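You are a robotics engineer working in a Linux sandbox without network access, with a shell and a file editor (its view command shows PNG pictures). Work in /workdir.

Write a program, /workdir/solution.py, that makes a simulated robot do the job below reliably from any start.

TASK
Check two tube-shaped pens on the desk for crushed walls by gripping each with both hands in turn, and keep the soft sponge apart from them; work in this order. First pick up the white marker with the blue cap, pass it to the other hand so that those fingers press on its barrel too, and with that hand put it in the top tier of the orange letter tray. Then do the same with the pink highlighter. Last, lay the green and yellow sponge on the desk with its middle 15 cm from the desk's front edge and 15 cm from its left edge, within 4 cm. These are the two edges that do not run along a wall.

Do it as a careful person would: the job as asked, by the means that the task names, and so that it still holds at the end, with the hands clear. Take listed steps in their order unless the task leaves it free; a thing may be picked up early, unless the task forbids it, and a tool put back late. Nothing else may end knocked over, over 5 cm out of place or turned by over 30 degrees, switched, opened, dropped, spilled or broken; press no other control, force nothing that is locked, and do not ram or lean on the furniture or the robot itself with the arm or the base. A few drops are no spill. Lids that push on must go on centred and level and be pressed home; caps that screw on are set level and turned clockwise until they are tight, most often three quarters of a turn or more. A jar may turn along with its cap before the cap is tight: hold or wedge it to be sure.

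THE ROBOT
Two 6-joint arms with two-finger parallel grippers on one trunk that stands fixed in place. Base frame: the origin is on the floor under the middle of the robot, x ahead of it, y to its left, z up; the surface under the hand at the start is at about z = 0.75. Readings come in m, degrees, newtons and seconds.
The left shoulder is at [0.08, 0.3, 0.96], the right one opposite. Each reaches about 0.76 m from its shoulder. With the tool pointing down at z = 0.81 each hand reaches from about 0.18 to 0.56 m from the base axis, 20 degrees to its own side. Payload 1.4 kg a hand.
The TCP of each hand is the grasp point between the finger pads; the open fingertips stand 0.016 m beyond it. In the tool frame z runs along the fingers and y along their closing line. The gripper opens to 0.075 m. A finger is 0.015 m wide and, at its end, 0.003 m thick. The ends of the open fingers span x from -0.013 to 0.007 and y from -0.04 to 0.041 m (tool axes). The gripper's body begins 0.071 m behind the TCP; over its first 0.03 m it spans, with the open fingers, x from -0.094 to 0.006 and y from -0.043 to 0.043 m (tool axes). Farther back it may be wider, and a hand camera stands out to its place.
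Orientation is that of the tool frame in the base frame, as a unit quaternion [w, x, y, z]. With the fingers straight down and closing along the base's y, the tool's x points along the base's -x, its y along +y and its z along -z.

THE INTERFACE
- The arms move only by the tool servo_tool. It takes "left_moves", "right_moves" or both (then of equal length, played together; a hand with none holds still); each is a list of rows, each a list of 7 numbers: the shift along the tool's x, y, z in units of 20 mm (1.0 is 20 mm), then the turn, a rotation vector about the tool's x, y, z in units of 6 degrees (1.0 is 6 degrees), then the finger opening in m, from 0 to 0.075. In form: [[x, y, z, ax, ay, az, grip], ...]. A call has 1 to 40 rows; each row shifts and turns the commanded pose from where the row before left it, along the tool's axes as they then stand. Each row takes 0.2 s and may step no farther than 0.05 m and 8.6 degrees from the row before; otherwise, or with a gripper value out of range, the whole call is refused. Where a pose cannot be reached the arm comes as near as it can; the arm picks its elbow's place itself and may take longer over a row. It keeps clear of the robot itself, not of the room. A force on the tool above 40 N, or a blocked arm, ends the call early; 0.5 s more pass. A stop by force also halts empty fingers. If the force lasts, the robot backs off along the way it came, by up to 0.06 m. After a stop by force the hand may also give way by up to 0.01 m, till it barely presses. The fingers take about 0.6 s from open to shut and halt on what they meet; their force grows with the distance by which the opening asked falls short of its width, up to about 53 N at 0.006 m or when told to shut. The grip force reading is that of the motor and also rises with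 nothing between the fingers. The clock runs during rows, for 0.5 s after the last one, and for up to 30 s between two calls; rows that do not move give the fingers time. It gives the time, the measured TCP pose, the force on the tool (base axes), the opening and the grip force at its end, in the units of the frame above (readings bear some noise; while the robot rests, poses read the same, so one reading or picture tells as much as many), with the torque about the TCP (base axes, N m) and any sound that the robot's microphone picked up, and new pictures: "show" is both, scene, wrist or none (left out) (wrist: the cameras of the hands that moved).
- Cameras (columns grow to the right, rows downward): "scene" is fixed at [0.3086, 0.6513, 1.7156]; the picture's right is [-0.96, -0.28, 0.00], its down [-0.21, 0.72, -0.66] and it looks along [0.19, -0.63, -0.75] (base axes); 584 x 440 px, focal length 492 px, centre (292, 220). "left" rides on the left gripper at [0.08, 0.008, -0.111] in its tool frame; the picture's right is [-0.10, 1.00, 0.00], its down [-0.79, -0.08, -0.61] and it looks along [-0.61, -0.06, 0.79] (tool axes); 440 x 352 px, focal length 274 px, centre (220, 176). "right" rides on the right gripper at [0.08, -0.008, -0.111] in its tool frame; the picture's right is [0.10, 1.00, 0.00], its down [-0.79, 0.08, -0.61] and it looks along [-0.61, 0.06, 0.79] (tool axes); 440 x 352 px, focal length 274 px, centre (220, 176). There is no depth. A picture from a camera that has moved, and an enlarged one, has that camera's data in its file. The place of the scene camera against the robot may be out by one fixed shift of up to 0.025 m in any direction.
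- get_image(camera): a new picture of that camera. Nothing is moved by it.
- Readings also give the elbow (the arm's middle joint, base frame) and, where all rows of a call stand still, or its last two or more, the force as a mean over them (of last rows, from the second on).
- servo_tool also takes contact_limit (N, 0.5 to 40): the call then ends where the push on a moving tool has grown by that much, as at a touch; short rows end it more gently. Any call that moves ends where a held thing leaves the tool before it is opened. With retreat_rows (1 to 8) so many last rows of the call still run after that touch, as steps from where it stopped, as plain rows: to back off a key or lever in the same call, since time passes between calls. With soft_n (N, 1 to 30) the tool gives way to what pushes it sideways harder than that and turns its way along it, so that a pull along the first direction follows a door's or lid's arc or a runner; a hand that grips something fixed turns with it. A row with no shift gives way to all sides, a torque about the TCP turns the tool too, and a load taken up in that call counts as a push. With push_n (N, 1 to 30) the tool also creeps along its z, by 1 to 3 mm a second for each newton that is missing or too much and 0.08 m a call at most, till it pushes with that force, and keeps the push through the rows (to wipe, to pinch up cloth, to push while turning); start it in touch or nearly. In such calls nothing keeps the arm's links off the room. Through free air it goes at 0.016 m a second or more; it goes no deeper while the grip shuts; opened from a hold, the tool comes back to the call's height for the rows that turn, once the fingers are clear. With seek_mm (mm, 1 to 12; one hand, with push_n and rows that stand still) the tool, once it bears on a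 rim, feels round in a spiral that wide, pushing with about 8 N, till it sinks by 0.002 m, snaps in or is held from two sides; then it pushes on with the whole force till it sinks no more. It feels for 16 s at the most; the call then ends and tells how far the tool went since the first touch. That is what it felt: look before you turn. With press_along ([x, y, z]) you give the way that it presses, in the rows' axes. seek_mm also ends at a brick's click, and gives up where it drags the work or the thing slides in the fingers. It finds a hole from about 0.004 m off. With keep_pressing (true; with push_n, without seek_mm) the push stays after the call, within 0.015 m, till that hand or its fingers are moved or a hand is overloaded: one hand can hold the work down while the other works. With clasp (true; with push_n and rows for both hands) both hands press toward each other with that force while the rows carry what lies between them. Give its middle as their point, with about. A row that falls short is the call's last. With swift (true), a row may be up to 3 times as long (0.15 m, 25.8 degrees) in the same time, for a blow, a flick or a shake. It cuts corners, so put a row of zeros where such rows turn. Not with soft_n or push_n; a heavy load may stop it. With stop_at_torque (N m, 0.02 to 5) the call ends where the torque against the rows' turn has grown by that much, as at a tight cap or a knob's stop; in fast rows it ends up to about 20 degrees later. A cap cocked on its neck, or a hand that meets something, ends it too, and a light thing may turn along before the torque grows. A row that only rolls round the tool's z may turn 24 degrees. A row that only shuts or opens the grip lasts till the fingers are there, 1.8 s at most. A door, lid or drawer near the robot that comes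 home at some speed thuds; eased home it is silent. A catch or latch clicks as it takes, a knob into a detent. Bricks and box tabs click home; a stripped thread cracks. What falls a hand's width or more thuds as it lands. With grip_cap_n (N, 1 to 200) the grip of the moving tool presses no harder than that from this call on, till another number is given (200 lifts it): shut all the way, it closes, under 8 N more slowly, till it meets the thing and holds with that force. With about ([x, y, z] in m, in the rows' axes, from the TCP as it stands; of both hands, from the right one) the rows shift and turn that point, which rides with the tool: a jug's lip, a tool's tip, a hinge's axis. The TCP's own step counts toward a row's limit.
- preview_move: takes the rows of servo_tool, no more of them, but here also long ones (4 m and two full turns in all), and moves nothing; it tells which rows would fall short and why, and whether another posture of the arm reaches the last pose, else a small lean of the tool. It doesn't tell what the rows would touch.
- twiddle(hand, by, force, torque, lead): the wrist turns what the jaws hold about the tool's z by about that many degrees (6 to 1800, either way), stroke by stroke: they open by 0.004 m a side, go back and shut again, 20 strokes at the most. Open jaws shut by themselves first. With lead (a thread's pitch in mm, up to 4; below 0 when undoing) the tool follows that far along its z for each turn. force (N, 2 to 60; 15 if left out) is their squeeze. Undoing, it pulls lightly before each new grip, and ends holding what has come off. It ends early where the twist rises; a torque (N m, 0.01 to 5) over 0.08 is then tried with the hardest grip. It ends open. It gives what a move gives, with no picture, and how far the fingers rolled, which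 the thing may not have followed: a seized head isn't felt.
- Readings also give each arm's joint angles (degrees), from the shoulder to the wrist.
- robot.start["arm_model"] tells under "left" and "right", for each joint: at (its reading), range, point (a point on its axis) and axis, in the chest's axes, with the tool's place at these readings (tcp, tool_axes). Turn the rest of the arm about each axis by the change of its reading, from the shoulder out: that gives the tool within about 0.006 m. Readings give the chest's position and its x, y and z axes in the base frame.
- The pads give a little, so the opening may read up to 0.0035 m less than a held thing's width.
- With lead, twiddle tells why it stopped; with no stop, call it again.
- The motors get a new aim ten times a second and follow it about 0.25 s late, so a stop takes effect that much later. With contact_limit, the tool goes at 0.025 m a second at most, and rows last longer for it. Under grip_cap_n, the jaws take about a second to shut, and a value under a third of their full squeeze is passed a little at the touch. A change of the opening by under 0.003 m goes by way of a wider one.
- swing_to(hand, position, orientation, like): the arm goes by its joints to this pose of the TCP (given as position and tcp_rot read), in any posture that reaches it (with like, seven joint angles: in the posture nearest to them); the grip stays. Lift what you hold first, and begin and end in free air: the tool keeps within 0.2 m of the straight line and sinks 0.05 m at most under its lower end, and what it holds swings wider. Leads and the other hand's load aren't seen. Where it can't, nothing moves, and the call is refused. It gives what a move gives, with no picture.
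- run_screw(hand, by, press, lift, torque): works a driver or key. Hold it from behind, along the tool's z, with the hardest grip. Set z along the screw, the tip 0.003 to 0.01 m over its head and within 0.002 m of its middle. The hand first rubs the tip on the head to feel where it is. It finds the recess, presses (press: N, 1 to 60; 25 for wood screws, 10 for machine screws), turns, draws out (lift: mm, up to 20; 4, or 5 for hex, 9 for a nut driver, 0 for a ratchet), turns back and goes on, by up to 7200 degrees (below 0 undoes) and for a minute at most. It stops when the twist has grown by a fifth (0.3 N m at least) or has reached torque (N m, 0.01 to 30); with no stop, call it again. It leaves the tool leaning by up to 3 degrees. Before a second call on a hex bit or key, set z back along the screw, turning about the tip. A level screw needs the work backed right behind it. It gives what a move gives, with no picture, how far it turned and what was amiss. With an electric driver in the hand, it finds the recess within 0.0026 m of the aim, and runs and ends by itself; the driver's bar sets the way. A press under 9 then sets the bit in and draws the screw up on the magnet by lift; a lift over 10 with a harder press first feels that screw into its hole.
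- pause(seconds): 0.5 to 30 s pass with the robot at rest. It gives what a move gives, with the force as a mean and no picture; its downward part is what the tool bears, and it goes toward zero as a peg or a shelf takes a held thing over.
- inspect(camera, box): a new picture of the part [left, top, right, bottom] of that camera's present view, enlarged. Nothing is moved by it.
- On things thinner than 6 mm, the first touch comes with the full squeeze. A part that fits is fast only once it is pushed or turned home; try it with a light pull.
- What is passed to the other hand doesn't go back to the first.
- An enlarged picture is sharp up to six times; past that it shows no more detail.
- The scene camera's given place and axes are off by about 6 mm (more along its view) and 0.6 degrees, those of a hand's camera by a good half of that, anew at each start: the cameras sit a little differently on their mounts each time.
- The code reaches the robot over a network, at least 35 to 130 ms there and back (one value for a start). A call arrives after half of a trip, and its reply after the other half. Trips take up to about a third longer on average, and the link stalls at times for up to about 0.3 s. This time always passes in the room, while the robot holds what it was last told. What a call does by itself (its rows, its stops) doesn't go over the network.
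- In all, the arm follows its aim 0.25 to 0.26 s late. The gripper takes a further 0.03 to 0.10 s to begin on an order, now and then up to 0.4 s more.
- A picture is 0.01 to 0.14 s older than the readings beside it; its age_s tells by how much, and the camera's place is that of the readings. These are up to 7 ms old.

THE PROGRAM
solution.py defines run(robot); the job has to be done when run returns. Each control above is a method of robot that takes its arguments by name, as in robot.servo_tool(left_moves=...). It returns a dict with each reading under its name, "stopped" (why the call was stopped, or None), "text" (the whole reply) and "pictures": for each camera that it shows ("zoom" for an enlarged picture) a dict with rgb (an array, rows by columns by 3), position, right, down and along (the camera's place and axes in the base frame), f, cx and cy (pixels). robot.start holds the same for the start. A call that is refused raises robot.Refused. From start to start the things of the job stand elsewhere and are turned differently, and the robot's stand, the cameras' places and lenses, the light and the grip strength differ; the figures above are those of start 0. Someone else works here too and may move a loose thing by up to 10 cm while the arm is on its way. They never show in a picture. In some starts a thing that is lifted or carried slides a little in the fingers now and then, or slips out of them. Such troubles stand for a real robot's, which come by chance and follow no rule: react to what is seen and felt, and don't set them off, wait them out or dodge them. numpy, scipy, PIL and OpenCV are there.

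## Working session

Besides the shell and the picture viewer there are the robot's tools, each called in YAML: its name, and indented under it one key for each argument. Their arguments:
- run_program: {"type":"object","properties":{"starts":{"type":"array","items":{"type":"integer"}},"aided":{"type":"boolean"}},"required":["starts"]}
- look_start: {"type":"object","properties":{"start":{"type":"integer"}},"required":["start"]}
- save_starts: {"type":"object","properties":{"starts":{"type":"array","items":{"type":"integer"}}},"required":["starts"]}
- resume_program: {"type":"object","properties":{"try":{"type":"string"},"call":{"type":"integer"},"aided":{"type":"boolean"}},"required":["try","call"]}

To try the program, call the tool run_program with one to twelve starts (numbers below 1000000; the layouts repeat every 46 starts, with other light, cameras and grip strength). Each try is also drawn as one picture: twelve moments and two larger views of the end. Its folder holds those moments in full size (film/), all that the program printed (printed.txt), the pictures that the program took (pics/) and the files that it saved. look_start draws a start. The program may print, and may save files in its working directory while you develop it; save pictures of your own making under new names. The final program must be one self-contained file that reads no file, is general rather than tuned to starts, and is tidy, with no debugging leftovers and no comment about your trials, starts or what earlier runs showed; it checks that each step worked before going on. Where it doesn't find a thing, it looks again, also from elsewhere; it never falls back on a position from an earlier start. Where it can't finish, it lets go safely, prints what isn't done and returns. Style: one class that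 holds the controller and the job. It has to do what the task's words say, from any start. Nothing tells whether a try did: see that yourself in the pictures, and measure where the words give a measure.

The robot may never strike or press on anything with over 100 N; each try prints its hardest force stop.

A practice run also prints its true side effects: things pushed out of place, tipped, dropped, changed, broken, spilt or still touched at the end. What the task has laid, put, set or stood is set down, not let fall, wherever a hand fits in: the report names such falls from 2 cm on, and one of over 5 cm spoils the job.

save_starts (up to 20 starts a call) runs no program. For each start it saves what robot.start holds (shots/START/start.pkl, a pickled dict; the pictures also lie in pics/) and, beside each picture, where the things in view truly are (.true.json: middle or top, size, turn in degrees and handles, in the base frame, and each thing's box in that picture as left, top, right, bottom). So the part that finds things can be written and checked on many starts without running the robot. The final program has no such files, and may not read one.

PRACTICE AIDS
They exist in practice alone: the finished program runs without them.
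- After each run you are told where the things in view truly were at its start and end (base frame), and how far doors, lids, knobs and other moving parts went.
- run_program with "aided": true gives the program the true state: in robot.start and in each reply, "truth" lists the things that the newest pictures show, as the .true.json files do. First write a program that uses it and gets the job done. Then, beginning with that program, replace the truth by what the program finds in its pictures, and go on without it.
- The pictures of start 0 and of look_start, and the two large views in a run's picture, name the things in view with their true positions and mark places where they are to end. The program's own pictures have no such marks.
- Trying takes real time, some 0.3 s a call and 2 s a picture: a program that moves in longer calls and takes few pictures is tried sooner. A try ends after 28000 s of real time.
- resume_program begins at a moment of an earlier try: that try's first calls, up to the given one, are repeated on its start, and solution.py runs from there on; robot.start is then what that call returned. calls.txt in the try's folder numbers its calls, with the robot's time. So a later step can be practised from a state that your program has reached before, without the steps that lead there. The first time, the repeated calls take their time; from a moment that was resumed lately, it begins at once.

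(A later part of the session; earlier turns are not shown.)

```bash
cd /workdir && cat solution.py | sed -n 1,460p
```

```text
"""Pass two pens from hand to hand into a letter tray's top tier, then lay a sponge aside.

Lengths are in metres and angles in degrees. A pose is a 4 x 4 matrix, in the base
frame unless it is named otherwise; the geometry helpers also take stacks of poses.
"""
import re
from contextlib import suppress
from functools import cache
from types import SimpleNamespace

import cv2
import numpy as np
from numpy.linalg import inv, norm
from scipy.optimize import least_squares
from scipy.spatial import KDTree
from scipy.spatial.distance import cdist
from scipy.spatial.transform import Rotation


# ---------------------------------------------------------------- geometry

def shift(x=0.0, y=0.0, z=0.0):
    offset = np.stack(np.broadcast_arrays(x, y, z), -1)
    pose = np.tile(np.eye(4), offset.shape[:-1] + (1, 1))
    pose[..., :3, 3] = offset
    return pose


def turn(axis, angle):
    i, j = {"x": (1, 2), "y": (2, 0), "z": (0, 1)}[axis]
    angle = np.radians(angle)
    pose = np.tile(np.eye(4), np.shape(angle) + (1, 1))
    pose[..., i, i] = pose[..., j, j] = np.cos(angle)
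    pose[..., j, i], pose[..., i, j] = np.sin(angle), -np.sin(angle)
    return pose


def from_vector(vector):
    """The pose given by a shift and a rotation vector."""
    pose = shift(*vector[:3])
    pose[:3, :3] = cv2.Rodrigues(np.radians(vector[3:]))[0]
    return pose


def to_vector(pose):
    return np.r_[pose[:3, 3], Rotation.from_matrix(pose[:3, :3]).as_rotvec(degrees=True)]


def near(pose, other, distance, angle=360):
    miss = to_vector(inv(pose) @ other)
    return norm(miss[:3]) < distance and norm(miss[3:]) < angle


def between(poses, step):
    """Poses that lead straight from each of these to the next, a step or 8 degrees at a time."""
    path = []
    for start, end in zip(poses, poses[1:]):
        way = to_vector(inv(start) @ end)
        count = int(max(norm(way[:3]) / step, norm(way[3:]) / 8)) + 1
        path += [start @ from_vector(way * (k + 1) / count) for k in range(count)]
    return path


def origin(pose):
    return pose[..., :3, 3]


def heading(pose):
    return np.degrees(np.arctan2(pose[..., 1, 0], pose[..., 0, 0]))


def levelled(pose):
    return shift(*origin(pose)) @ turn("z", heading(pose))


def carry(pose, points):
    """Points given in a frame, expressed in that frame's parent."""
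    return points @ np.swapaxes(pose[..., :3, :3], -1, -2) + pose[..., None, :3, 3]


def grid(*axes):
    """Every combination of the given values, one flat array for each axis."""
    return [a.ravel() for a in np.meshgrid(*axes, indexing="ij")]


def ramp(value, zero, one):
    return np.clip((value - zero) / (one - zero), 0, 1)


def box_distance(points, half):
    beyond = np.abs(points) - half
    return norm(np.maximum(beyond, 0), axis=-1) + np.minimum(beyond.max(-1), 0)


def tube(*rings):
    """Corner points of a round body along x, from (x, radius) pairs."""
    around = np.linspace(0, 2 * np.pi, 24, endpoint=False)
    return np.array([[x, r * np.cos(a), r * np.sin(a)] for x, r in rings for a in around])


def slab(half_x, half_y, bottom, top, radius):
    """Corner points of a level block with rounded upright edges."""
    around = np.radians(np.arange(7.5, 360, 15))
    rim = np.c_[np.cos(around), np.sin(around)]
    rim = np.sign(rim) * [half_x - radius, half_y - radius] + radius * rim
    return np.array([[x, y, z] for x, y in rim for z in (bottom, top)])


# -------------------------------------------------------------- the things

DESK_Z = 0.75

# The tray's frame: the middle of the top tier's floor, x from the open front to the back.
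TIER_HALF = np.array([0.178, 0.127])
TIER_WALL = 0.063
TIER_RAMP = 0.05
TIER_STEP = np.array([0.075, 0.0, 0.089])
TIER = np.array([[x, y, z] for y in (-TIER_HALF[1], TIER_HALF[1]) for x, z in (
    (-TIER_HALF[0], -0.003), (-TIER_HALF[0], 0.005), (TIER_RAMP - TIER_HALF[0], TIER_WALL),
    (TIER_HALF[0], TIER_WALL), (TIER_HALF[0], -0.003))])

# Each thing is a set of convex, coloured parts and is told by its key colour. "rest" is the
# height of its frame over what it lies on. A pen's x runs from its tail to its cap, and
# "holds" are two places on its barrel that leave room for both hands.
THINGS = {
    "marker": SimpleNamespace(
        key="blue", rest=0.009, half=(0.0675, 0.009, 0.009), holds=(-0.041, 0.003), parts=[
            (tube((-0.0675, 0.0083), (-0.0585, 0.0083)), "blue"),
            (tube((-0.0585, 0.0086), (0.0222, 0.0086)), "white"),
            (tube((0.0222, 0.0088), (0.059, 0.0085), (0.065, 0.0065), (0.0675, 0.003)), "blue")]),
    "highlighter": SimpleNamespace(
        key="pink", rest=0.0083, half=(0.061, 0.0085, 0.0085), holds=(-0.038, 0.003), parts=[
            (tube((-0.061, 0.008), (-0.052, 0.008)), "white"),
            (tube((-0.052, 0.008), (0.017, 0.008)), "pink"),
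            (tube((0.017, 0.0083), (0.0198, 0.0083)), "white"),
            (tube((0.0198, 0.0084), (0.057, 0.0084), (0.061, 0.006)), "pink")]),
    "sponge": SimpleNamespace(
        key="green", rest=0.016, half=(0.045, 0.03, 0.016), parts=[
            (slab(0.045, 0.03, -0.016, 0.008, 0.008), "yellow"),
            (slab(0.045, 0.03, 0.008, 0.016, 0.008), "green")]),
    "tray": SimpleNamespace(
        key="orange", rest=0.184, parts=[(TIER - k * TIER_STEP, "orange") for k in range(3)]),
}
PENS = ("marker", "highlighter")


def boxes(name, pose):
    """A thing as boxes to keep clear of: (pose, half size, whether things are laid on it)."""
    if name == "desk":
        return [(pose @ shift(z=-1), (9, 9, 1), True)]
    if name != "tray":
        return [(pose, THINGS[name].half, False)]
    (x, y), z = TIER_HALF, TIER_WALL / 2
    slope = turn("y", -np.degrees(np.arctan2(TIER_WALL, TIER_RAMP)))
    parts = [(shift(z=-0.002), (x, y, 0.002), True), (shift(x, 0, z), (0.002, y, z), False)]
    for side in (0.002 - y, y - 0.002):
        parts += [(shift(TIER_RAMP / 2, side, z), (x - TIER_RAMP / 2, 0.003, z), False),
                  (shift(TIER_RAMP / 2 - x, side, z) @ slope, (0.04, 0.003, 0.004), False)]
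    return [(pose @ shift(*-tier * TIER_STEP) @ part, half, bears)
            for tier in range(3) for part, half, bears in parts]


def filling(name):
    """Rows of x, y, z and radius of spheres that fill a pen or the sponge."""
    x, y, radius = THINGS[name].half
    return np.array([[u, v, 0, radius] for u in np.linspace(radius - x, x - radius, 9)
                     for v in {radius - y, y - radius}])

# --------------------------------------------------------------- the robot

SIDE = {"left": 1, "right": -1}
OPEN = 0.075
ROW_UNITS = np.repeat([0.02, 6], 3)
DOWN = np.diag([-1.0, 1.0, -1.0, 1.0])
WRIST = np.array([-0.0436, 0.0, -0.1665])
UPPER_ARM, FOREARM, WRIST_LINK, SHOULDER_OFFSET = 0.264, 0.2523, 0.074, 0.02
# Joints: swing, shoulder, elbow, wrist pitch, wrist yaw, roll. A nearly straight arm sways,
# so the elbow is kept bent.
LEAST_BEND = 23
JOINT_LOW = np.array([-140, -85, 26, -74, -88, -118])
JOINT_HIGH = np.array([140, 118, 160, 101, 88, 118])
# How far friction holds each joint back, and how far its reading may be off.
JOINT_LAG = np.array([0.2, 0.75, 0.42, 0.38, 0.28, 0.32])
JOINT_DOUBT = np.array([0.4, 1.5, 1.0, 4.0, 1.5, 2.0])
HOME = np.array([0.0, 26.5, 79.5, 73.7, 0.0, 0.0])
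# A finger's sections: z, where it begins in x (it ends at FINGER_FRONT), its thickness.
FINGER = ((0.016, -0.005, 0.003), (0.006, -0.013, 0.005), (-0.006, -0.022, 0.008),
          (-0.018, -0.033, 0.013), (-0.031, -0.044, 0.02), (-0.042, -0.059, 0.027),
          (-0.05, -0.093, 0.027), (-0.062, -0.093, 0.027))
FINGER_FRONT = 0.007
TRUNK = [(shift(0, 0, 0.79), (0.165, 0.44, 0.07), False),
         (shift(0, 0, 1.3), (0.05, 0.05, 0.45), False)]


def read_pose(reading, hand):
    w, x, y, z = reading[hand + "_tcp_rot"]
    pose = shift(*reading[hand + "_position"])
    pose[:3, :3] = Rotation.from_quat([x, y, z, w]).as_matrix()
    return pose


def make_arm(hand, zeros=(0,) * 6):
    """An arm whose joints stand off their readings by zeros; at home, its place reads true."""
    arm = SimpleNamespace(side=SIDE[hand], base=np.array([0.06, 0.3 * SIDE[hand], 0.96]), zeros=0)
    base = arm.base + origin(pose_for(arm, HOME)) - origin(pose_for(arm, HOME + zeros))
    return SimpleNamespace(side=arm.side, base=base, zeros=np.array(zeros))


def joints_for(arm, pose):
    """The joint readings that give a tool pose; out of reach, those that come nearest."""
    x, y, z = np.moveaxis(carry(pose, WRIST[None])[..., 0, :] - arm.base, -1, 0)
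    swing = np.degrees(np.arctan2(y, x))
    local = turn("z", -swing) @ pose
    lean = np.pi - np.arctan2(local[..., 0, 2], -local[..., 2, 2])
    local = turn("y", -np.degrees(lean)) @ local
    yaw = np.arctan2(-local[..., 1, 2], local[..., 2, 2])
    roll = np.arctan2(-local[..., 0, 1], local[..., 0, 0])
    out = np.hypot(x, y) - SHOULDER_OFFSET - WRIST_LINK * np.sin(lean)
    up = z - WRIST_LINK * np.cos(lean)
    stretch = (out ** 2 + up ** 2 - UPPER_ARM ** 2 - FOREARM ** 2) / (2 * UPPER_ARM * FOREARM)
    elbow = np.arccos(np.clip(stretch, -1, np.cos(np.radians(LEAST_BEND + arm.zeros[2]))))
    shoulder = np.arctan2(out, up) - np.arctan2(FOREARM * np.sin(elbow),
                                                UPPER_ARM + FOREARM * np.cos(elbow))
    angles = np.degrees([shoulder, elbow, lean - shoulder - elbow, yaw, roll])
    return np.stack([swing, *angles], -1) - arm.zeros


def link_poses(arm, joints):
    """The frames of upper arm, forearm, wrist link and tool."""
    q = np.moveaxis(np.add(joints, arm.zeros), -1, 0)
    upper = shift(*arm.base) @ turn("z", q[0]) @ shift(SHOULDER_OFFSET) @ turn("y", q[1])
    fore = upper @ shift(z=UPPER_ARM) @ turn("y", q[2])
    wrist = fore @ shift(z=FOREARM) @ turn("y", q[3])
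    tool = wrist @ shift(z=WRIST_LINK) @ turn("x", q[4]) @ turn("z", q[5]) @ shift(*-WRIST)
    return upper, fore, wrist, tool


def pose_for(arm, joints):
    return link_poses(arm, joints)[-1]


def joint_room(arm, pose):
    """How many degrees the joint nearest to an end of its range has left."""
    joints = joints_for(arm, pose)
    return np.minimum(joints - JOINT_LOW, JOINT_HIGH - joints).min(-1)


def hand_spheres(arm, width):
    """Rows of x, y, z and radius that cover fingers, gripper and camera, in the tool's frame."""
    rows = []
    for z, back, thick in FINGER:
        radius = min(thick / 2, 0.006)
        count = int((FINGER_FRONT - back) / 0.014) + 2
        for x in np.linspace(back + radius, FINGER_FRONT - radius, count):
            rows += [[x, side * (width / 2 + y), z - radius, radius]
                     for side in (-1, 1) for y in {radius, thick - radius}]
    rows += [[x, y, -0.073, 0.012] for x in np.linspace(-0.083, -0.005, 5)
             for y in np.linspace(-0.032, 0.032, 4)]
    rows += [[WRIST[0], 0, z, 0.031] for z in np.arange(-0.1, -0.19, -0.02)]
    rows += [[x, 0.008 * arm.side, -0.12, 0.008] for x in np.arange(-0.01, 0.075, 0.013)]
    return np.array(rows + [[0.088, 0.008 * arm.side, -0.12, 0.018]])


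def arm_spheres(arm, pose, width):
    """Centres and radii of spheres that cover a whole arm with its tool at a pose."""
    upper, fore, wrist, _ = link_poses(arm, joints_for(arm, pose))
    groups = [
        (pose, hand_spheres(arm, width)),
        (wrist, np.array([[0, 0, 0, 0.046], [-0.03, 0, 0.035, 0.036],
                          [-0.06, 0, WRIST_LINK, 0.042]])),
        (fore, np.array([[-0.015, 0, z, 0.045] for z in np.linspace(0.02, 0.21, 6)])),
        (upper, np.array([[0, 0, z, 0.04] for z in np.linspace(0, UPPER_ARM, 7)]))]
    return (np.concatenate([carry(frame, rows[:, :3]) for frame, rows in groups], -2),
            np.concatenate([rows[:, 3] for _, rows in groups]))


def own_clearance(arm, pose):
    """How near a hand, taken as wide open, comes to the trunk or to its own upper arm."""
    upper = link_poses(arm, joints_for(arm, pose))[0] @ shift(z=UPPER_ARM / 2)
    bodies = [(upper, (0, 0, UPPER_ARM / 2), 0.045)] + [(*box[:2], 0.002) for box in TRUNK]
    rows = hand_spheres(arm, OPEN)
    return np.min([box_distance(carry(inv(body) @ pose, rows[:, :3]), half) - rows[:, 3] - pad
                   for body, half, pad in bodies], 0).min(-1)


def grasp(pitch, depth):
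    """The tool's pose on a thing that lies along x, with the fingertips a depth under its axis.

    With a pitch, the fingers point ahead along x and the camera comes down behind them.
    """
    angle = np.radians(pitch)
    past = (depth - 0.009 * np.sin(angle)) / np.cos(angle)
    return turn("y", -pitch) @ DOWN @ shift(0.002, 0, past - FINGER[0][0])


def grasps(name, use):
    """Grips on a lying thing, in its own frame: the tool's pose open and shut, and a cost.

    To "give" a pen, the hand leaves its tail free. To "put" it in the tray, the fingers point
    along it. To "move" a thing, any grip will do, even a skew one that shutting squares up.
    """
    thing = THINGS[name]
    skew = lean = 0.0
    if use == "give":
        flip, pitch = np.transpose([(0, 0), (0, 8), (0, 15), (180, 15), (180, 22), (180, 30),
                                    (180, 38), (180, 45)])
        along, cost = thing.holds[1], 3e-4 * np.abs(pitch - flip / 6)
    elif use == "put":
        flip, pitch = grid([0, 180], [40, 46])
        along, cost = np.where(flip, *thing.holds[::-1]), 5e-5 * flip - 3e-3 * pitch
    else:
        span, skew, lean = (0.045, 25, 12) if name in PENS else (0.015, 6, 6)
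        along, flip, pitch, skew, lean = grid(np.linspace(-span, span, 5), [0, 180],
                                              range(0, 46, 9), [-skew, 0, skew], [-lean, 0, lean])
        cost = 0.01 * np.abs(along) / span + 2e-4 * pitch + 0.015 * (skew != 0) + 0.02 * (lean != 0)
    place, tool = shift(along) @ turn("z", flip), grasp(pitch, min(thing.rest - 0.001, 0.011))
    return place @ turn("z", skew) @ turn("x", lean) @ tool, place @ tool, cost


def porch(pose, lift=0.042, back=0.035):
    """Where a tool comes down to a pose from: above it, and back along the fingers."""
    return shift(z=lift) @ pose @ shift(z=-back)


def parked(arm, swing):
    """The tool's pose with the arm folded up and swung out to its side."""
    return pose_for(arm, [swing * arm.side, -34, 100, 69, 0, 0])


def retreats(arm, pose):
    """A tool pose, and the reachable ones that lie back along the tool, inward and above it."""
    inward = np.r_[(arm.base - origin(pose))[:2], 0]
    back, nearer, up = grid([0, 0.06], [0, 0.08, 0.18], [0, 0.05, 0.1, 0.17, 0.25])
    poses = shift(*np.outer(inward / norm(inward), nearer)) @ porch(pose, up, back)
    return poses[(joint_room(arm, poses) > 0) | (back + nearer + up == 0)]


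def fit_arms(sights, z):
    """Arms for which all lines of sight to one landmark meet at its height z.

    sights gives each hand's joint readings and, in the tool's frame, two points of each line.
    Returns the arms, the landmark's place and how far from it the worst line passes.
    """
    def solve(vector):
        arms = {hand: make_arm(hand, row * JOINT_DOUBT)
                for hand, row in zip(sights, vector.reshape(-1, 6))}
        eyes, marks = np.stack([carry(pose_for(arms[hand], joints), line)
                                for hand in sights for joints, line in sights[hand]], 1)
        places = eyes + (marks - eyes) * (z - eyes[:, 2:]) / (marks - eyes)[:, 2:]
        return arms, places.mean(0), places - places.mean(0)

    best = least_squares(lambda vector: np.r_[solve(vector)[2].ravel() / 0.0015, vector],
                         np.zeros(6 * len(sights)))
    arms, place, misses = solve(best.x)
    return arms, place, norm(misses, axis=1).max()

# ------------------------------------------------------------------ vision

NOTHING = SimpleNamespace(pose=None, score=0.0, shown=0.0)


def camera_pose(picture):
    pose = shift(*picture["position"])
    axes = np.c_[picture["right"], picture["down"], picture["along"]]
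    pose[:3, :3] = Rotation.from_matrix(axes).as_matrix()
    return pose


def chroma(rgb):
    """Red and blue against green, as logarithms, and the brightness."""
    smooth = cv2.GaussianBlur(rgb.astype(np.float32), (0, 0), 0.8)
    log = np.log(smooth + 5)
    return log[..., 0] - log[..., 1], log[..., 2] - log[..., 1], smooth.max(-1)


def colour_cast(rgb):
    """The chroma of what is grey in a picture."""
    red, blue, bright = chroma(rgb)
    cast = np.zeros(2)
    for spread in (0.2, 0.1):
        grey = (np.hypot(red - cast[0], blue - cast[1]) < spread) & (bright > 20)
        cast = np.array([np.median(red[grey]), np.median(blue[grey])])
    return cast


def make_view(picture, pose, cast):
    """A picture as maps of how much each pixel shows each colour, with its camera."""
    red, blue, bright = chroma(picture["rgb"])
    red, blue = red - np.float32(cast[0]), blue - np.float32(cast[1])
    grey = ramp(np.hypot(red, blue), 0.28, 0.14)
    lit = ramp(bright / np.percentile(bright, 80), 0.4, 0.6)
    warm = ramp(red, -0.05, 0.03)
    colours = {
        "blue": ramp(0.87 * blue - 0.5 * red, 0.2, 0.34) * ramp(red, 0.04, -0.04)
        * ramp(blue, 0.05, 0.15),
        "pink": ramp(red + 0.5 * blue, 0.17, 0.31) * ramp(blue, -0.25, -0.15)
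        * ramp(blue - red, 0.1, 0.0),
        "green": ramp(-red, 0.08, 0.24) * ramp(-blue, 0.04, 0.14),
        "orange": np.maximum(ramp(-blue, 0.52, 0.66) * warm,
                             ramp(red, 0.22, 0.28) * ramp(-blue, 0.2, 0.3)),
        "wood": ramp(-blue, 0.14, 0.26) * warm,
        "white": grey * lit,
    }
    # Where blue blurs into a warm ground it turns grey, which takes a pixel off its outline.
    cross = cv2.getStructuringElement(cv2.MORPH_CROSS, (3, 3))
    colours["blue"] = cv2.dilate(colours["blue"], cross)
    vivid = np.maximum.reduce([colours[thing.key] for thing in THINGS.values()]
                              + [ramp(-blue, 0.3, 0.38)])
    return SimpleNamespace(
        pose=pose, f=picture["f"], centre=np.array([picture["cx"], picture["cy"]]),
        size=np.array(bright.shape[::-1]), colours=colours, grey=grey, bright=bright,
        clear=np.maximum(lit, vivid))


def project(view, points):
    local = carry(inv(view.pose), np.atleast_2d(points))
    return local[..., :2] / np.maximum(local[..., 2:], 0.01) * view.f + view.centre


def sample(view, image, points):
    """The values of one of a view's maps at a table of points; 0 outside the picture."""
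    pixels = project(view, points).astype(np.float32)
    return cv2.remap(image.astype(np.float32), pixels, None, cv2.INTER_LINEAR)


def on_level(view, pixels, z):
    """Where the rays through the pixels meet the level plane at height z."""
    pixels = np.atleast_2d(pixels)
    rays = np.c_[(pixels - view.centre) / view.f, np.ones(len(pixels))] @ view.pose[:3, :3].T
    eye = origin(view.pose)
    return eye + rays * (z - eye[2]) / np.minimum(rays[:, 2:], -1e-3)


def outline_points(name):
    return np.vstack([points for points, _ in THINGS[name].parts])


def crop(view, name, pose, margin, most=200):
    """The part of a view round a thing, at most so many pixels wide; None if out of sight."""
    pixels = project(view, carry(pose, outline_points(name)))
    pad = margin * view.f / norm(origin(pose) - origin(view.pose)) + 3
    low = np.clip(pixels.min(0) - pad, 0, view.size).astype(int)
    high = np.clip(pixels.max(0) + pad, 0, view.size).astype(int)
    step = max(1, int(np.ceil((high - low).max() / most)))
    size = (high - low) // step
    if size.min() < 4:
        return None
    high = low + size * step

    def cut(image):
        part = image[low[1]:high[1], low[0]:high[0]].astype(np.float32)
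        return cv2.resize(part, tuple(size), interpolation=cv2.INTER_AREA)

    return SimpleNamespace(
        pose=view.pose, f=view.f / step, centre=(view.centre - low) / step, size=size,
        key=cut(view.colours[THINGS[name].key]), white=cut(view.colours["white"]),
        clear=cut(view.clear))


def render(view, name, pose, fine=3):
```

```bash
cd /workdir && cat solution.py | sed -n 460,900p
```

```text
def render(view, name, pose, fine=3):
    """How a thing would cover a view: its key-coloured and its white parts."""
    thing = THINGS[name]
    eye = origin(inv(pose) @ view.pose)
    image = np.zeros((view.size[1] * fine, view.size[0] * fine, 2), np.uint8)
    for points, colour in sorted(
            thing.parts, key=lambda p: -norm(eye - np.clip(eye, p[0].min(0), p[0].max(0)))):
        pixels = np.clip(project(view, carry(pose, points)) * fine - 0.5, -30000, 30000)
        hull = cv2.convexHull(np.round(pixels * 16).astype(np.int32))
        ink = (255 * (colour == thing.key), 255 * (colour == "white"))
        cv2.fillConvexPoly(image, hull, ink, shift=4)
    image = cv2.resize(image, tuple(view.size), interpolation=cv2.INTER_AREA)
    return cv2.split(image.astype(np.float32) / 255)


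def match(part, name, pose):
    """How well a pose explains a cropped view (0 to 1), and how much of the thing shows."""
    key, white = render(part, name, pose)
    agree = (np.minimum(key, part.key) * part.clear).sum()
    score = agree / ((np.maximum(key, part.key) * part.clear).sum() + 1)
    pale = (white * part.white * part.clear).sum()
    whiteness = (pale + 1) / ((white * part.clear).sum() + 1)
    share = ramp(white.sum() / (key.sum() + 1), -0.2, 1.5)
    points = outline_points(name)
    pixels = project(part, carry(pose, np.linspace(points.min(0), points.max(0), 16)))
    framed = ((pixels > -3) & (pixels < part.size + 3)).all(1).mean()
    shown = framed * (agree + 0.5 * pale) / (key.sum() + 0.5 * white.sum() + 1)
    return SimpleNamespace(pose=pose, score=score * (1 - share * (1 - whiteness)), shown=shown)


def fit(view, name, pose, doubt, blurs=(0.008, 0.003, 0.001)):
    """Move a pose till the thing's model lies on its picture.

    doubt tells how far the pose may be off, along and about the thing's own axes.
    """
    doubt = np.array(doubt, float)
    free = np.flatnonzero(doubt)
    offset = np.zeros(6)
    reach = norm(outline_points(name), axis=1).max()
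    for blur in blurs:
        part = crop(view, name, pose @ from_vector(offset), 3 * blur + 0.003,
                    220 if blur == blurs[-1] else 110)
        if part is None:
            return NOTHING
        pixel = norm(origin(pose) - origin(view.pose)) / part.f
        sigma = max(blur / pixel, 0.8)
        weight = np.sqrt(25 * sigma / np.sqrt(part.key.sum() + 25))
        probes = max(0.7, 0.3 * sigma) * pixel * np.repeat([1, np.degrees(1.5 / reach)], 3)

        def residual(vector):
            key, white = render(part, name, pose @ from_vector(vector))
            wrong = np.dstack([key - part.key, 0.4 * white * (1 - part.white)])
            wrong = cv2.GaussianBlur(wrong * part.clear[..., None], (0, 0), sigma)
            return np.r_[weight * wrong.ravel(), vector[free] / doubt[free]]

        now = residual(offset)
        for _ in range(8):
            slopes = np.array([(residual(offset + probe) - residual(offset - probe)) / 2
                               for probe in np.diag(probes)[free]])
            steps = np.linalg.solve(slopes @ slopes.T, -slopes @ now)
            trials = [offset + gain * steps @ np.diag(probes)[free] for gain in (0.4, 1, 2)]
            results = [residual(trial) for trial in trials]
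            best = int(np.argmin([norm(result) for result in results]))
            if norm(results[best]) >= norm(now):
                break
            offset, now = trials[best], results[best]
            if np.abs(steps).max() < 0.3:
                break
    return match(part, name, pose @ from_vector(offset))


def search(view, name, tray=None):
    """The best match for a thing lying on the desk or, if its pose is given, in the tray."""
    thing = THINGS[name]
    mask = (view.colours[thing.key] > 0.5).astype(np.uint8)
    _, _, stats, middles = cv2.connectedComponentsWithStats(mask)
    anchors = [points.mean(0) for points, colour in thing.parts if colour == thing.key]
    reach = norm(outline_points(name), axis=1).max()
    blobs = []
    for area, pixel in zip(stats[1:, cv2.CC_STAT_AREA], middles[1:] + 0.5):
        if area >= 6:
            z = thing.rest + ground(view, pixel, thing.rest, tray)
            place = on_level(view, pixel, z)[0]
            size = np.sqrt(area) * norm(place - origin(view.pose)) / view.f
            if size > 0.1 * reach and place[0] > 0.05 and norm(place[:2]) < 1.2:
                blobs.append((size, pixel, z))
    # The tray stands open toward the robot; other things may lie any way round.
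    spread = 78 if name == "tray" else 180
    guesses = []
    for _, pixel, z in sorted(blobs, key=lambda blob: -blob[0])[:5]:
        for anchor in np.unique([*anchors, np.mean(anchors, 0)], axis=0):
            place = on_level(view, pixel, z + anchor[2])[0]
            angles = np.degrees(np.arctan2(place[1], place[0])) + np.arange(-spread, spread, 12)
            poses = shift(*place) @ turn("z", angles) @ shift(*-anchor)
            part = crop(view, name, shift(*place), 1.8 * reach, 120)
            if part is not None:
                guesses += [match(part, name, pose) for pose in poses]
    starts = []
    for guess in sorted(guesses, key=merit, reverse=True):
        if len(starts) < 6 and not any(near(guess.pose, s, 0.3 * reach, 30) for s in starts):
            starts.append(guess.pose)
    fits = [fit(view, name, start, (reach, reach, 0, 0, 0, 30), (0.07 * reach, 0.015 * reach))
            for start in starts]
    return max(fits, key=merit, default=NOTHING)


def ground(view, pixel, rest, tray):
    """The height of what a thing seen at a pixel lies on: a tier's floor or the desk."""
    for tier in range(0 if tray is None else 3):
        floor = tray @ shift(*-tier * TIER_STEP)
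        place = carry(inv(floor), on_level(view, pixel, floor[2, 3] + rest))[0]
        if view.pose[2, 3] > floor[2, 3] + rest and (np.abs(place[:2]) < TIER_HALF).all():
            return floor[2, 3]
    return DESK_Z


def merit(found):
    return found.score * found.shown ** 0.3


def search_desk(views, middle, angles):
    """The desk's free corner, with x along its front edge and y along its left edge.

    It is the right angle, open away from the robot, that takes in all the wood seen round
    a point on the desk and as little else as may be. Near views count for more than far ones.
    """
    cell, count = 0.005, 220
    x, y = (np.indices((count, count)) - count // 2) * cell
    points = np.dstack([middle[0] + x, middle[1] + y, np.full(x.shape, DESK_Z)])
    evidence = np.full((count, count), -0.01, np.float32)
    for view in views:
        covers = np.maximum.reduce([view.colours[thing.key] for thing in THINGS.values()])
        bare = view.clear * (1 - cv2.dilate(covers, np.ones((5, 5), np.uint8)))
        weights = norm(points - origin(view.pose), axis=2) ** -3 * (np.hypot(x, y) < 0.54)
        evidence += weights * sample(view, (1.3 * view.colours["wood"] - 0.3) * bare, points)
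    corners = []
    for angle in angles:
        spin = cv2.getRotationMatrix2D((count // 2, count // 2), -angle, 1)
        sums = cv2.warpAffine(evidence, spin, (count, count))[::-1, ::-1].cumsum(0).cumsum(1)
        at = count - 1 - count // 2 - np.array(np.unravel_index(sums.argmax(), sums.shape))
        corner = shift(middle[0], middle[1], DESK_Z) @ turn("z", angle) @ shift(*at * cell)
        corners.append((sums.max(), corner))
    return max(corners, key=lambda corner: corner[0])[1]


def true_mount(view):
    """A hand camera's pose on its tool, corrected by where it shows the open fingertips.

    The view's pose is the given mount. Returns None where the tips don't stand out.
    """
    tips = np.array([[0.0064, -0.039, 0.014], [0.0064, 0.039, 0.014]])
    half = int(0.075 * view.f)
    rows = []
    for left, top in project(view, tips).astype(int) - half:
        window = view.bright[top:top + 2 * half, left:left + 2 * half]
        dark = window < (np.percentile(window[-3:], 15) + np.median(window[:half])) / 2
        dark = cv2.morphologyEx(dark.astype(np.uint8), cv2.MORPH_OPEN, np.ones((3, 3), np.uint8))
        _, labels = cv2.connectedComponents(dark)
        ys, xs = np.nonzero(labels == np.bincount(labels[-1], minlength=2)[1:].argmax() + 1)
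        if not len(ys) or ys.min() == 0:
            return None
        pixel = [left + xs[ys < ys.min() + 0.011 * view.f].mean() + 0.5, top + ys.min()]
        rows.append(np.c_[np.eye(2), (view.centre - pixel) / view.f])
    misses = np.concatenate([row @ tip for row, tip in zip(rows, carry(inv(view.pose), tips))])
    offset = np.linalg.lstsq(np.vstack(rows), misses, rcond=None)[0]
    if norm(np.vstack(rows) @ offset - misses) > 0.0012 or norm(offset) > 0.016:
        return None
    return view.pose @ shift(*offset)


def hide(view, centres, radii):
    """Mark the grey pixels within these spheres as telling nothing of what lies behind."""
    mask = np.zeros(view.clear.shape, np.uint8)
    depths = carry(inv(view.pose), centres)[:, 2]
    for (x, y), depth, radius in zip(project(view, centres), depths, radii):
        if depth > radius:
            cv2.circle(mask, (int(x), int(y)), int(radius * view.f / depth), 1, -1)
    view.clear = view.clear * (1 - mask * view.grey)


# ------------------------------------------------------------------ the job

ROUNDS = 10
# The merit above which a match counts as the thing itself.
SURE = 0.5
PEN_OPENING, TAKE_OPENING, RELEASE_OPENING = 0.04, 0.05, 0.034
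FULL_SQUEEZE, SPONGE_SQUEEZE = 200, 5
# Where the sponge is to lie, in the frame of the desk's free corner.
SPONGE_GOAL = shift(0.15, 0.15, THINGS["sponge"].rest)
SPONGE_TOLERANCE = 0.022
# The point of the sponge on which the arms are calibrated.
LANDMARK = shift(z=0.014)
# Points at the desk's height, and what the pictures have shown there: nothing yet is 0.
GROUND = np.moveaxis(np.mgrid[0.1:0.8:0.01, -0.7:0.7:0.01, DESK_Z:1][..., 0], 0, -1)
WOOD, CLUTTER = 1, 2
TAKE = grasp(66, 0.015)
# The taking hand on its way to a pen's tail: looking from above, behind the tail, on it.
TAKE_STAGES = np.array([shift(-0.03, 0, 0.06) @ grasp(30, 0.015), shift(-0.05) @ TAKE, TAKE])


class PenCheck:
    """The controller and the job.

    A step looks at how things stand, returns True if its work is done, and else does what is
    next. What goes wrong raises RuntimeError. So a step is repeated till it has checked itself.
    """

    def __init__(self, robot):
        self.robot = robot
        self.reading = robot.start
        self.given = {hand: make_arm(hand) for hand in SIDE}
        self.arm = self.given
        self.aim = {hand: self.joints(hand) for hand in SIDE}
        self.adrift = set()
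        self.opening = dict.fromkeys(SIDE, OPEN)
        pictures = robot.start["pictures"]
        self.cast = {hand: colour_cast(pictures[hand]["rgb"][-28:, 150:300]) for hand in SIDE}
        self.cast["scene"] = colour_cast(pictures["scene"]["rgb"])
        self.mount = {hand: inv(self.pose(hand)) @ camera_pose(pictures[hand]) for hand in SIDE}
        self.unchecked = set(SIDE)
        self.ground = np.zeros(GROUND.shape[:2])
        for hand in SIDE:
            self.check_mount(hand, pictures[hand])
            self.chart(make_view(pictures[hand], self.pose(hand) @ self.mount[hand],
                                 self.cast[hand]))
        self.scene = make_view(pictures["scene"], camera_pose(pictures["scene"]),
                               self.cast["scene"])
        self.where = {"desk": shift(z=DESK_Z)}
        self.giver, self.taker = "right", "left"
        self.load = None
        self.passed, self.laid = set(), set()
        self.troubles = self.misses = 0

    def run(self):
        steps = [("finding the tray", self.survey), ("calibrating the arms", self.calibrate)]
        steps += [(f"passing the {pen} into the top tier", self.check_pen, pen) for pen in PENS]
        steps += [("finding the desk's edges", self.measure_desk),
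                  ("laying the sponge at its place", self.lay_sponge)]
        steps += [(f"seeing that the {pen} has stayed", self.check_pen, pen) for pen in PENS]
        while steps and self.persist(*steps[0]):
            steps.pop(0)
        self.persist("letting go", self.let_go)
        print("Not done: " + "; ".join(step[0] for step in steps) if steps else "All done.")

    def persist(self, title, step, *arguments):
        """Repeat a step till it finds its work done, and tell whether it came to that."""
        self.troubles = self.misses = 0
        for _ in range(ROUNDS):
            try:
                self.regroup()
                if step(*arguments):
                    return True
            except (RuntimeError, self.robot.Refused) as trouble:
                print(f"Trouble in {title}: {trouble}")
                self.troubles += 1
                if self.load:
                    self.load.troubles += 1
        return False

    def regroup(self):
        """See whether the load is still held, and take the free hands out of the way."""
        if self.load and not self.holds(self.load.hand, self.load.name):
            self.load = None
        for hand in self.free_hands():
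            if self.opening[hand] == 0:
                self.grip(hand, min(self.width(hand) + 0.02, OPEN))
            self.rise(hand, DESK_Z + 0.07)
            self.stand_aside(hand)

    # Steps

    def survey(self):
        self.find("tray")
        if self.where["tray"][1, 3] < 0:
            self.giver, self.taker = "left", "right"
        view = self.view("scene")
        self.chart(view)
        self.place_desk([view])
        for name in (*PENS, "sponge"):
            self.note(name, search(view, name, self.where["tray"]))
        return True

    def calibrate(self):
        """Correct the joints' readings and the scene camera's place by views of the sponge."""
        self.find("sponge")
        before = self.where["sponge"]
        sights = {hand: self.sights(hand) for hand in (self.giver, self.taker)}
        arms, place, miss = fit_arms(sights, DESK_Z + THINGS["sponge"].rest + LANDMARK[2, 3])
        seen = self.spot("sponge", "scene")
        if miss > 0.005 + 0.001 * self.troubles or not near(before, self.where["sponge"], 0.008):
            raise RuntimeError("the views of the sponge don't agree")
        self.arm = arms
        if seen:
            self.scene.pose = shift(*(place - origin(before))[:2]) @ self.scene.pose
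        return self.survey()

    def check_pen(self, pen):
        giver, taker = self.giver, self.taker
        choices = ([(taker, "put"), (taker, "move")] if pen in self.passed
                   else [(giver, "give"), (giver, "move"), (taker, "move")])
        if self.load is None:
            self.find(pen)
            on_top = self.where[pen][2, 3] > self.where["tray"][2, 3]
            if on_top and pen in self.passed and (pen in self.laid or self.misses > 1):
                return True
            self.fetch(pen, choices)
        if self.load.use == "move" or self.load.troubles > 1:
            self.lay_within_reach(*choices[0])
            return False
        if self.load.use == "give":
            self.hand_over(pen)
        self.put_in_tray(pen)
        return False

    def measure_desk(self):
        desk = self.where["desk"]
        views = [self.view("scene")]
        for hand in filter(None, map(self.hover, desk @ shift([0.24, 0.03], [0.03, 0.2]))):
            views.append(self.view(hand))
        self.place_desk(views)
        return near(desk @ SPONGE_GOAL, self.where["desk"] @ SPONGE_GOAL, 0.04, 8)

    def lay_sponge(self):
        goal = self.where["desk"] @ SPONGE_GOAL
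        hands = self.nearest_first(SIDE, goal)
        if self.load is None:
            self.find("sponge")
            if "sponge" in self.laid and near(self.where["sponge"], goal, SPONGE_TOLERANCE):
                return True
            self.fetch("sponge", [(hand, "move") for hand in hands])
        hand = self.load.hand
        if self.load.troubles > 1:
            self.lay_within_reach(hands[0], "move")
        else:
            self.set_down("desk", SPONGE_GOAL @ turn("z", np.arange(0, 360, 10)), 0.0)
        return self.spot("sponge", hand) and near(self.where["sponge"], goal, SPONGE_TOLERANCE)

    def let_go(self):
        if self.load is None:
            return True
        self.lay_within_reach(self.load.hand, "move")
        return False

    # Handling

    def fetch(self, name, choices):
        """Pick a thing up by the first pair of a hand and a use that has a grip on it.

        After every two misses in a row, the next pair gets the first turn.
        """
        first = self.misses // 2 % len(choices)
        self.misses += 1
        for hand, use in choices[first:] + choices[:first]:
            if self.rate_grips(name, hand, use).max() > -np.inf:
                self.pick(name, hand, use)
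                self.misses = 0
                return
        raise RuntimeError(f"the {name} is out of reach")

    def pick(self, name, hand, use):
        """Come down on a thing in stages, looking at each; grip it and lift it."""
        opened, shut, _ = grasps(name, use)
        heights = [0.03, -0.004] if name in PENS else [0.042, 0.033, 0.019, -0.004]
        width = PEN_OPENING if name in PENS else OPEN
        leeway = 0.4 * (width / 2 - THINGS[name].half[1])
        chosen, stage = None, 0
        for _ in range(16):
            chosen = self.choose(self.rate_grips(name, hand, use), chosen, f"grip the {name}")
            tool = self.where[name] @ opened[chosen]
            goals = [porch(tool), *shift(z=heights) @ tool]
            aside = abs(origin(inv(goals[stage]) @ self.pose(hand))[1])
            if not near(self.pose(hand), goals[stage], 0.02 if stage else 0.04, 15):
                stage = 0
            elif aside < leeway or not stage or heights[stage - 1] < 0.02:
                stage += 1
            if stage == len(goals):
                break
            if stage == 0:
                self.rise(hand, goals[0][2, 3] - 0.025)
                self.opening[hand] = OPEN
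                self.travel(hand, goals[0])
            else:
                self.opening[hand] = width
                self.settle(hand, goals[stage], step=0.012 if stage == 1 else 0.004)
            if stage == 0 or self.overlooks(hand, self.where[name]):
                view = self.view(hand)
                found = fit(view, name, self.where[name], (0.02, 0.02, 0, 0, 0, 15))
                if merit(found) < 0.7 or stage == 0:
                    found = max(found, search(view, name, self.where["tray"]), key=merit)
                if not self.note(name, found):
                    raise RuntimeError(f"the {name} isn't under the hand")
        else:
            raise RuntimeError(f"the hand didn't get down on the {name}")
        del self.where[name]
        self.laid.discard(name)
        self.take(name, hand, use, shut[chosen])
        self.rise(hand, self.pose(hand)[2, 3] + 0.05)
        self.check_load()

    def take(self, name, hand, use, grip):
        """Shut a hand on a thing, which makes it the load."""
        self.grip(hand, 0.0, grip_cap_n=FULL_SQUEEZE if name in PENS else SPONGE_SQUEEZE)
        if not self.holds(hand, name):
            raise RuntimeError(f"the {hand} hand missed the {name}")
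        self.load = SimpleNamespace(name=name, hand=hand, use=use, pose=inv(grip), troubles=0)

    def hand_over(self, pen):
        giver, taker = self.giver, self.taker
        for _ in range(3):
            planned = self.load.pose
            give, hold = self.plan_handover(pen)
            self.travel(giver, give)
            self.check_load()
            if near(planned, self.load.pose, 0.005, 8):
                break
        seen = self.pose(giver) @ self.load.pose
        self.opening[taker] = OPEN
        self.travel(taker, seen @ hold @ TAKE_STAGES[0])
        found = fit(self.view(taker), pen, seen, (0.008, 0.008, 0.004, 0, 3, 3))
        if merit(found) > SURE:
            seen = found.pose
        self.opening[taker] = TAKE_OPENING
        for stage in TAKE_STAGES[1:]:
            self.settle(taker, seen @ hold @ stage, tries=2)
        self.take(pen, taker, "put", shift(hold[0, 3]) @ TAKE)
        self.passed.add(pen)
        self.grip(giver, PEN_OPENING)
        self.settle(giver, self.pose(giver) @ shift(z=-0.06))
        self.stand_aside(giver)
        self.check_load()

    def put_in_tray(self, pen):
        """Lay a pen well behind the top tier's front edge, each pen in a lane of its own."""
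        u, v, yaw, roll = grid(np.arange(-0.13, -0.04, 0.01), np.arange(-0.06, 0.061, 0.015),
                               np.arange(-90, 31, 10), np.arange(-30, 31, 15))
        grip = origin(inv(self.load.pose))[0]
        outward = 0 if self.load.pose[2, 0] > 0 else 180
        places = shift(u, v) @ turn("z", yaw + outward) @ turn("x", roll) @ shift(-grip)
        front = carry(places, filling(pen)[:, :3])[..., 0].min(1) + TIER_HALF[0]
        lane = 0.04 * SIDE[self.taker] * (1 if pen == PENS[1] else -1)
        costs = (2e-4 * np.abs(roll) + 1e-4 * np.abs(yaw) + 0.3 * np.abs(places[:, 1, 3] - lane)
```

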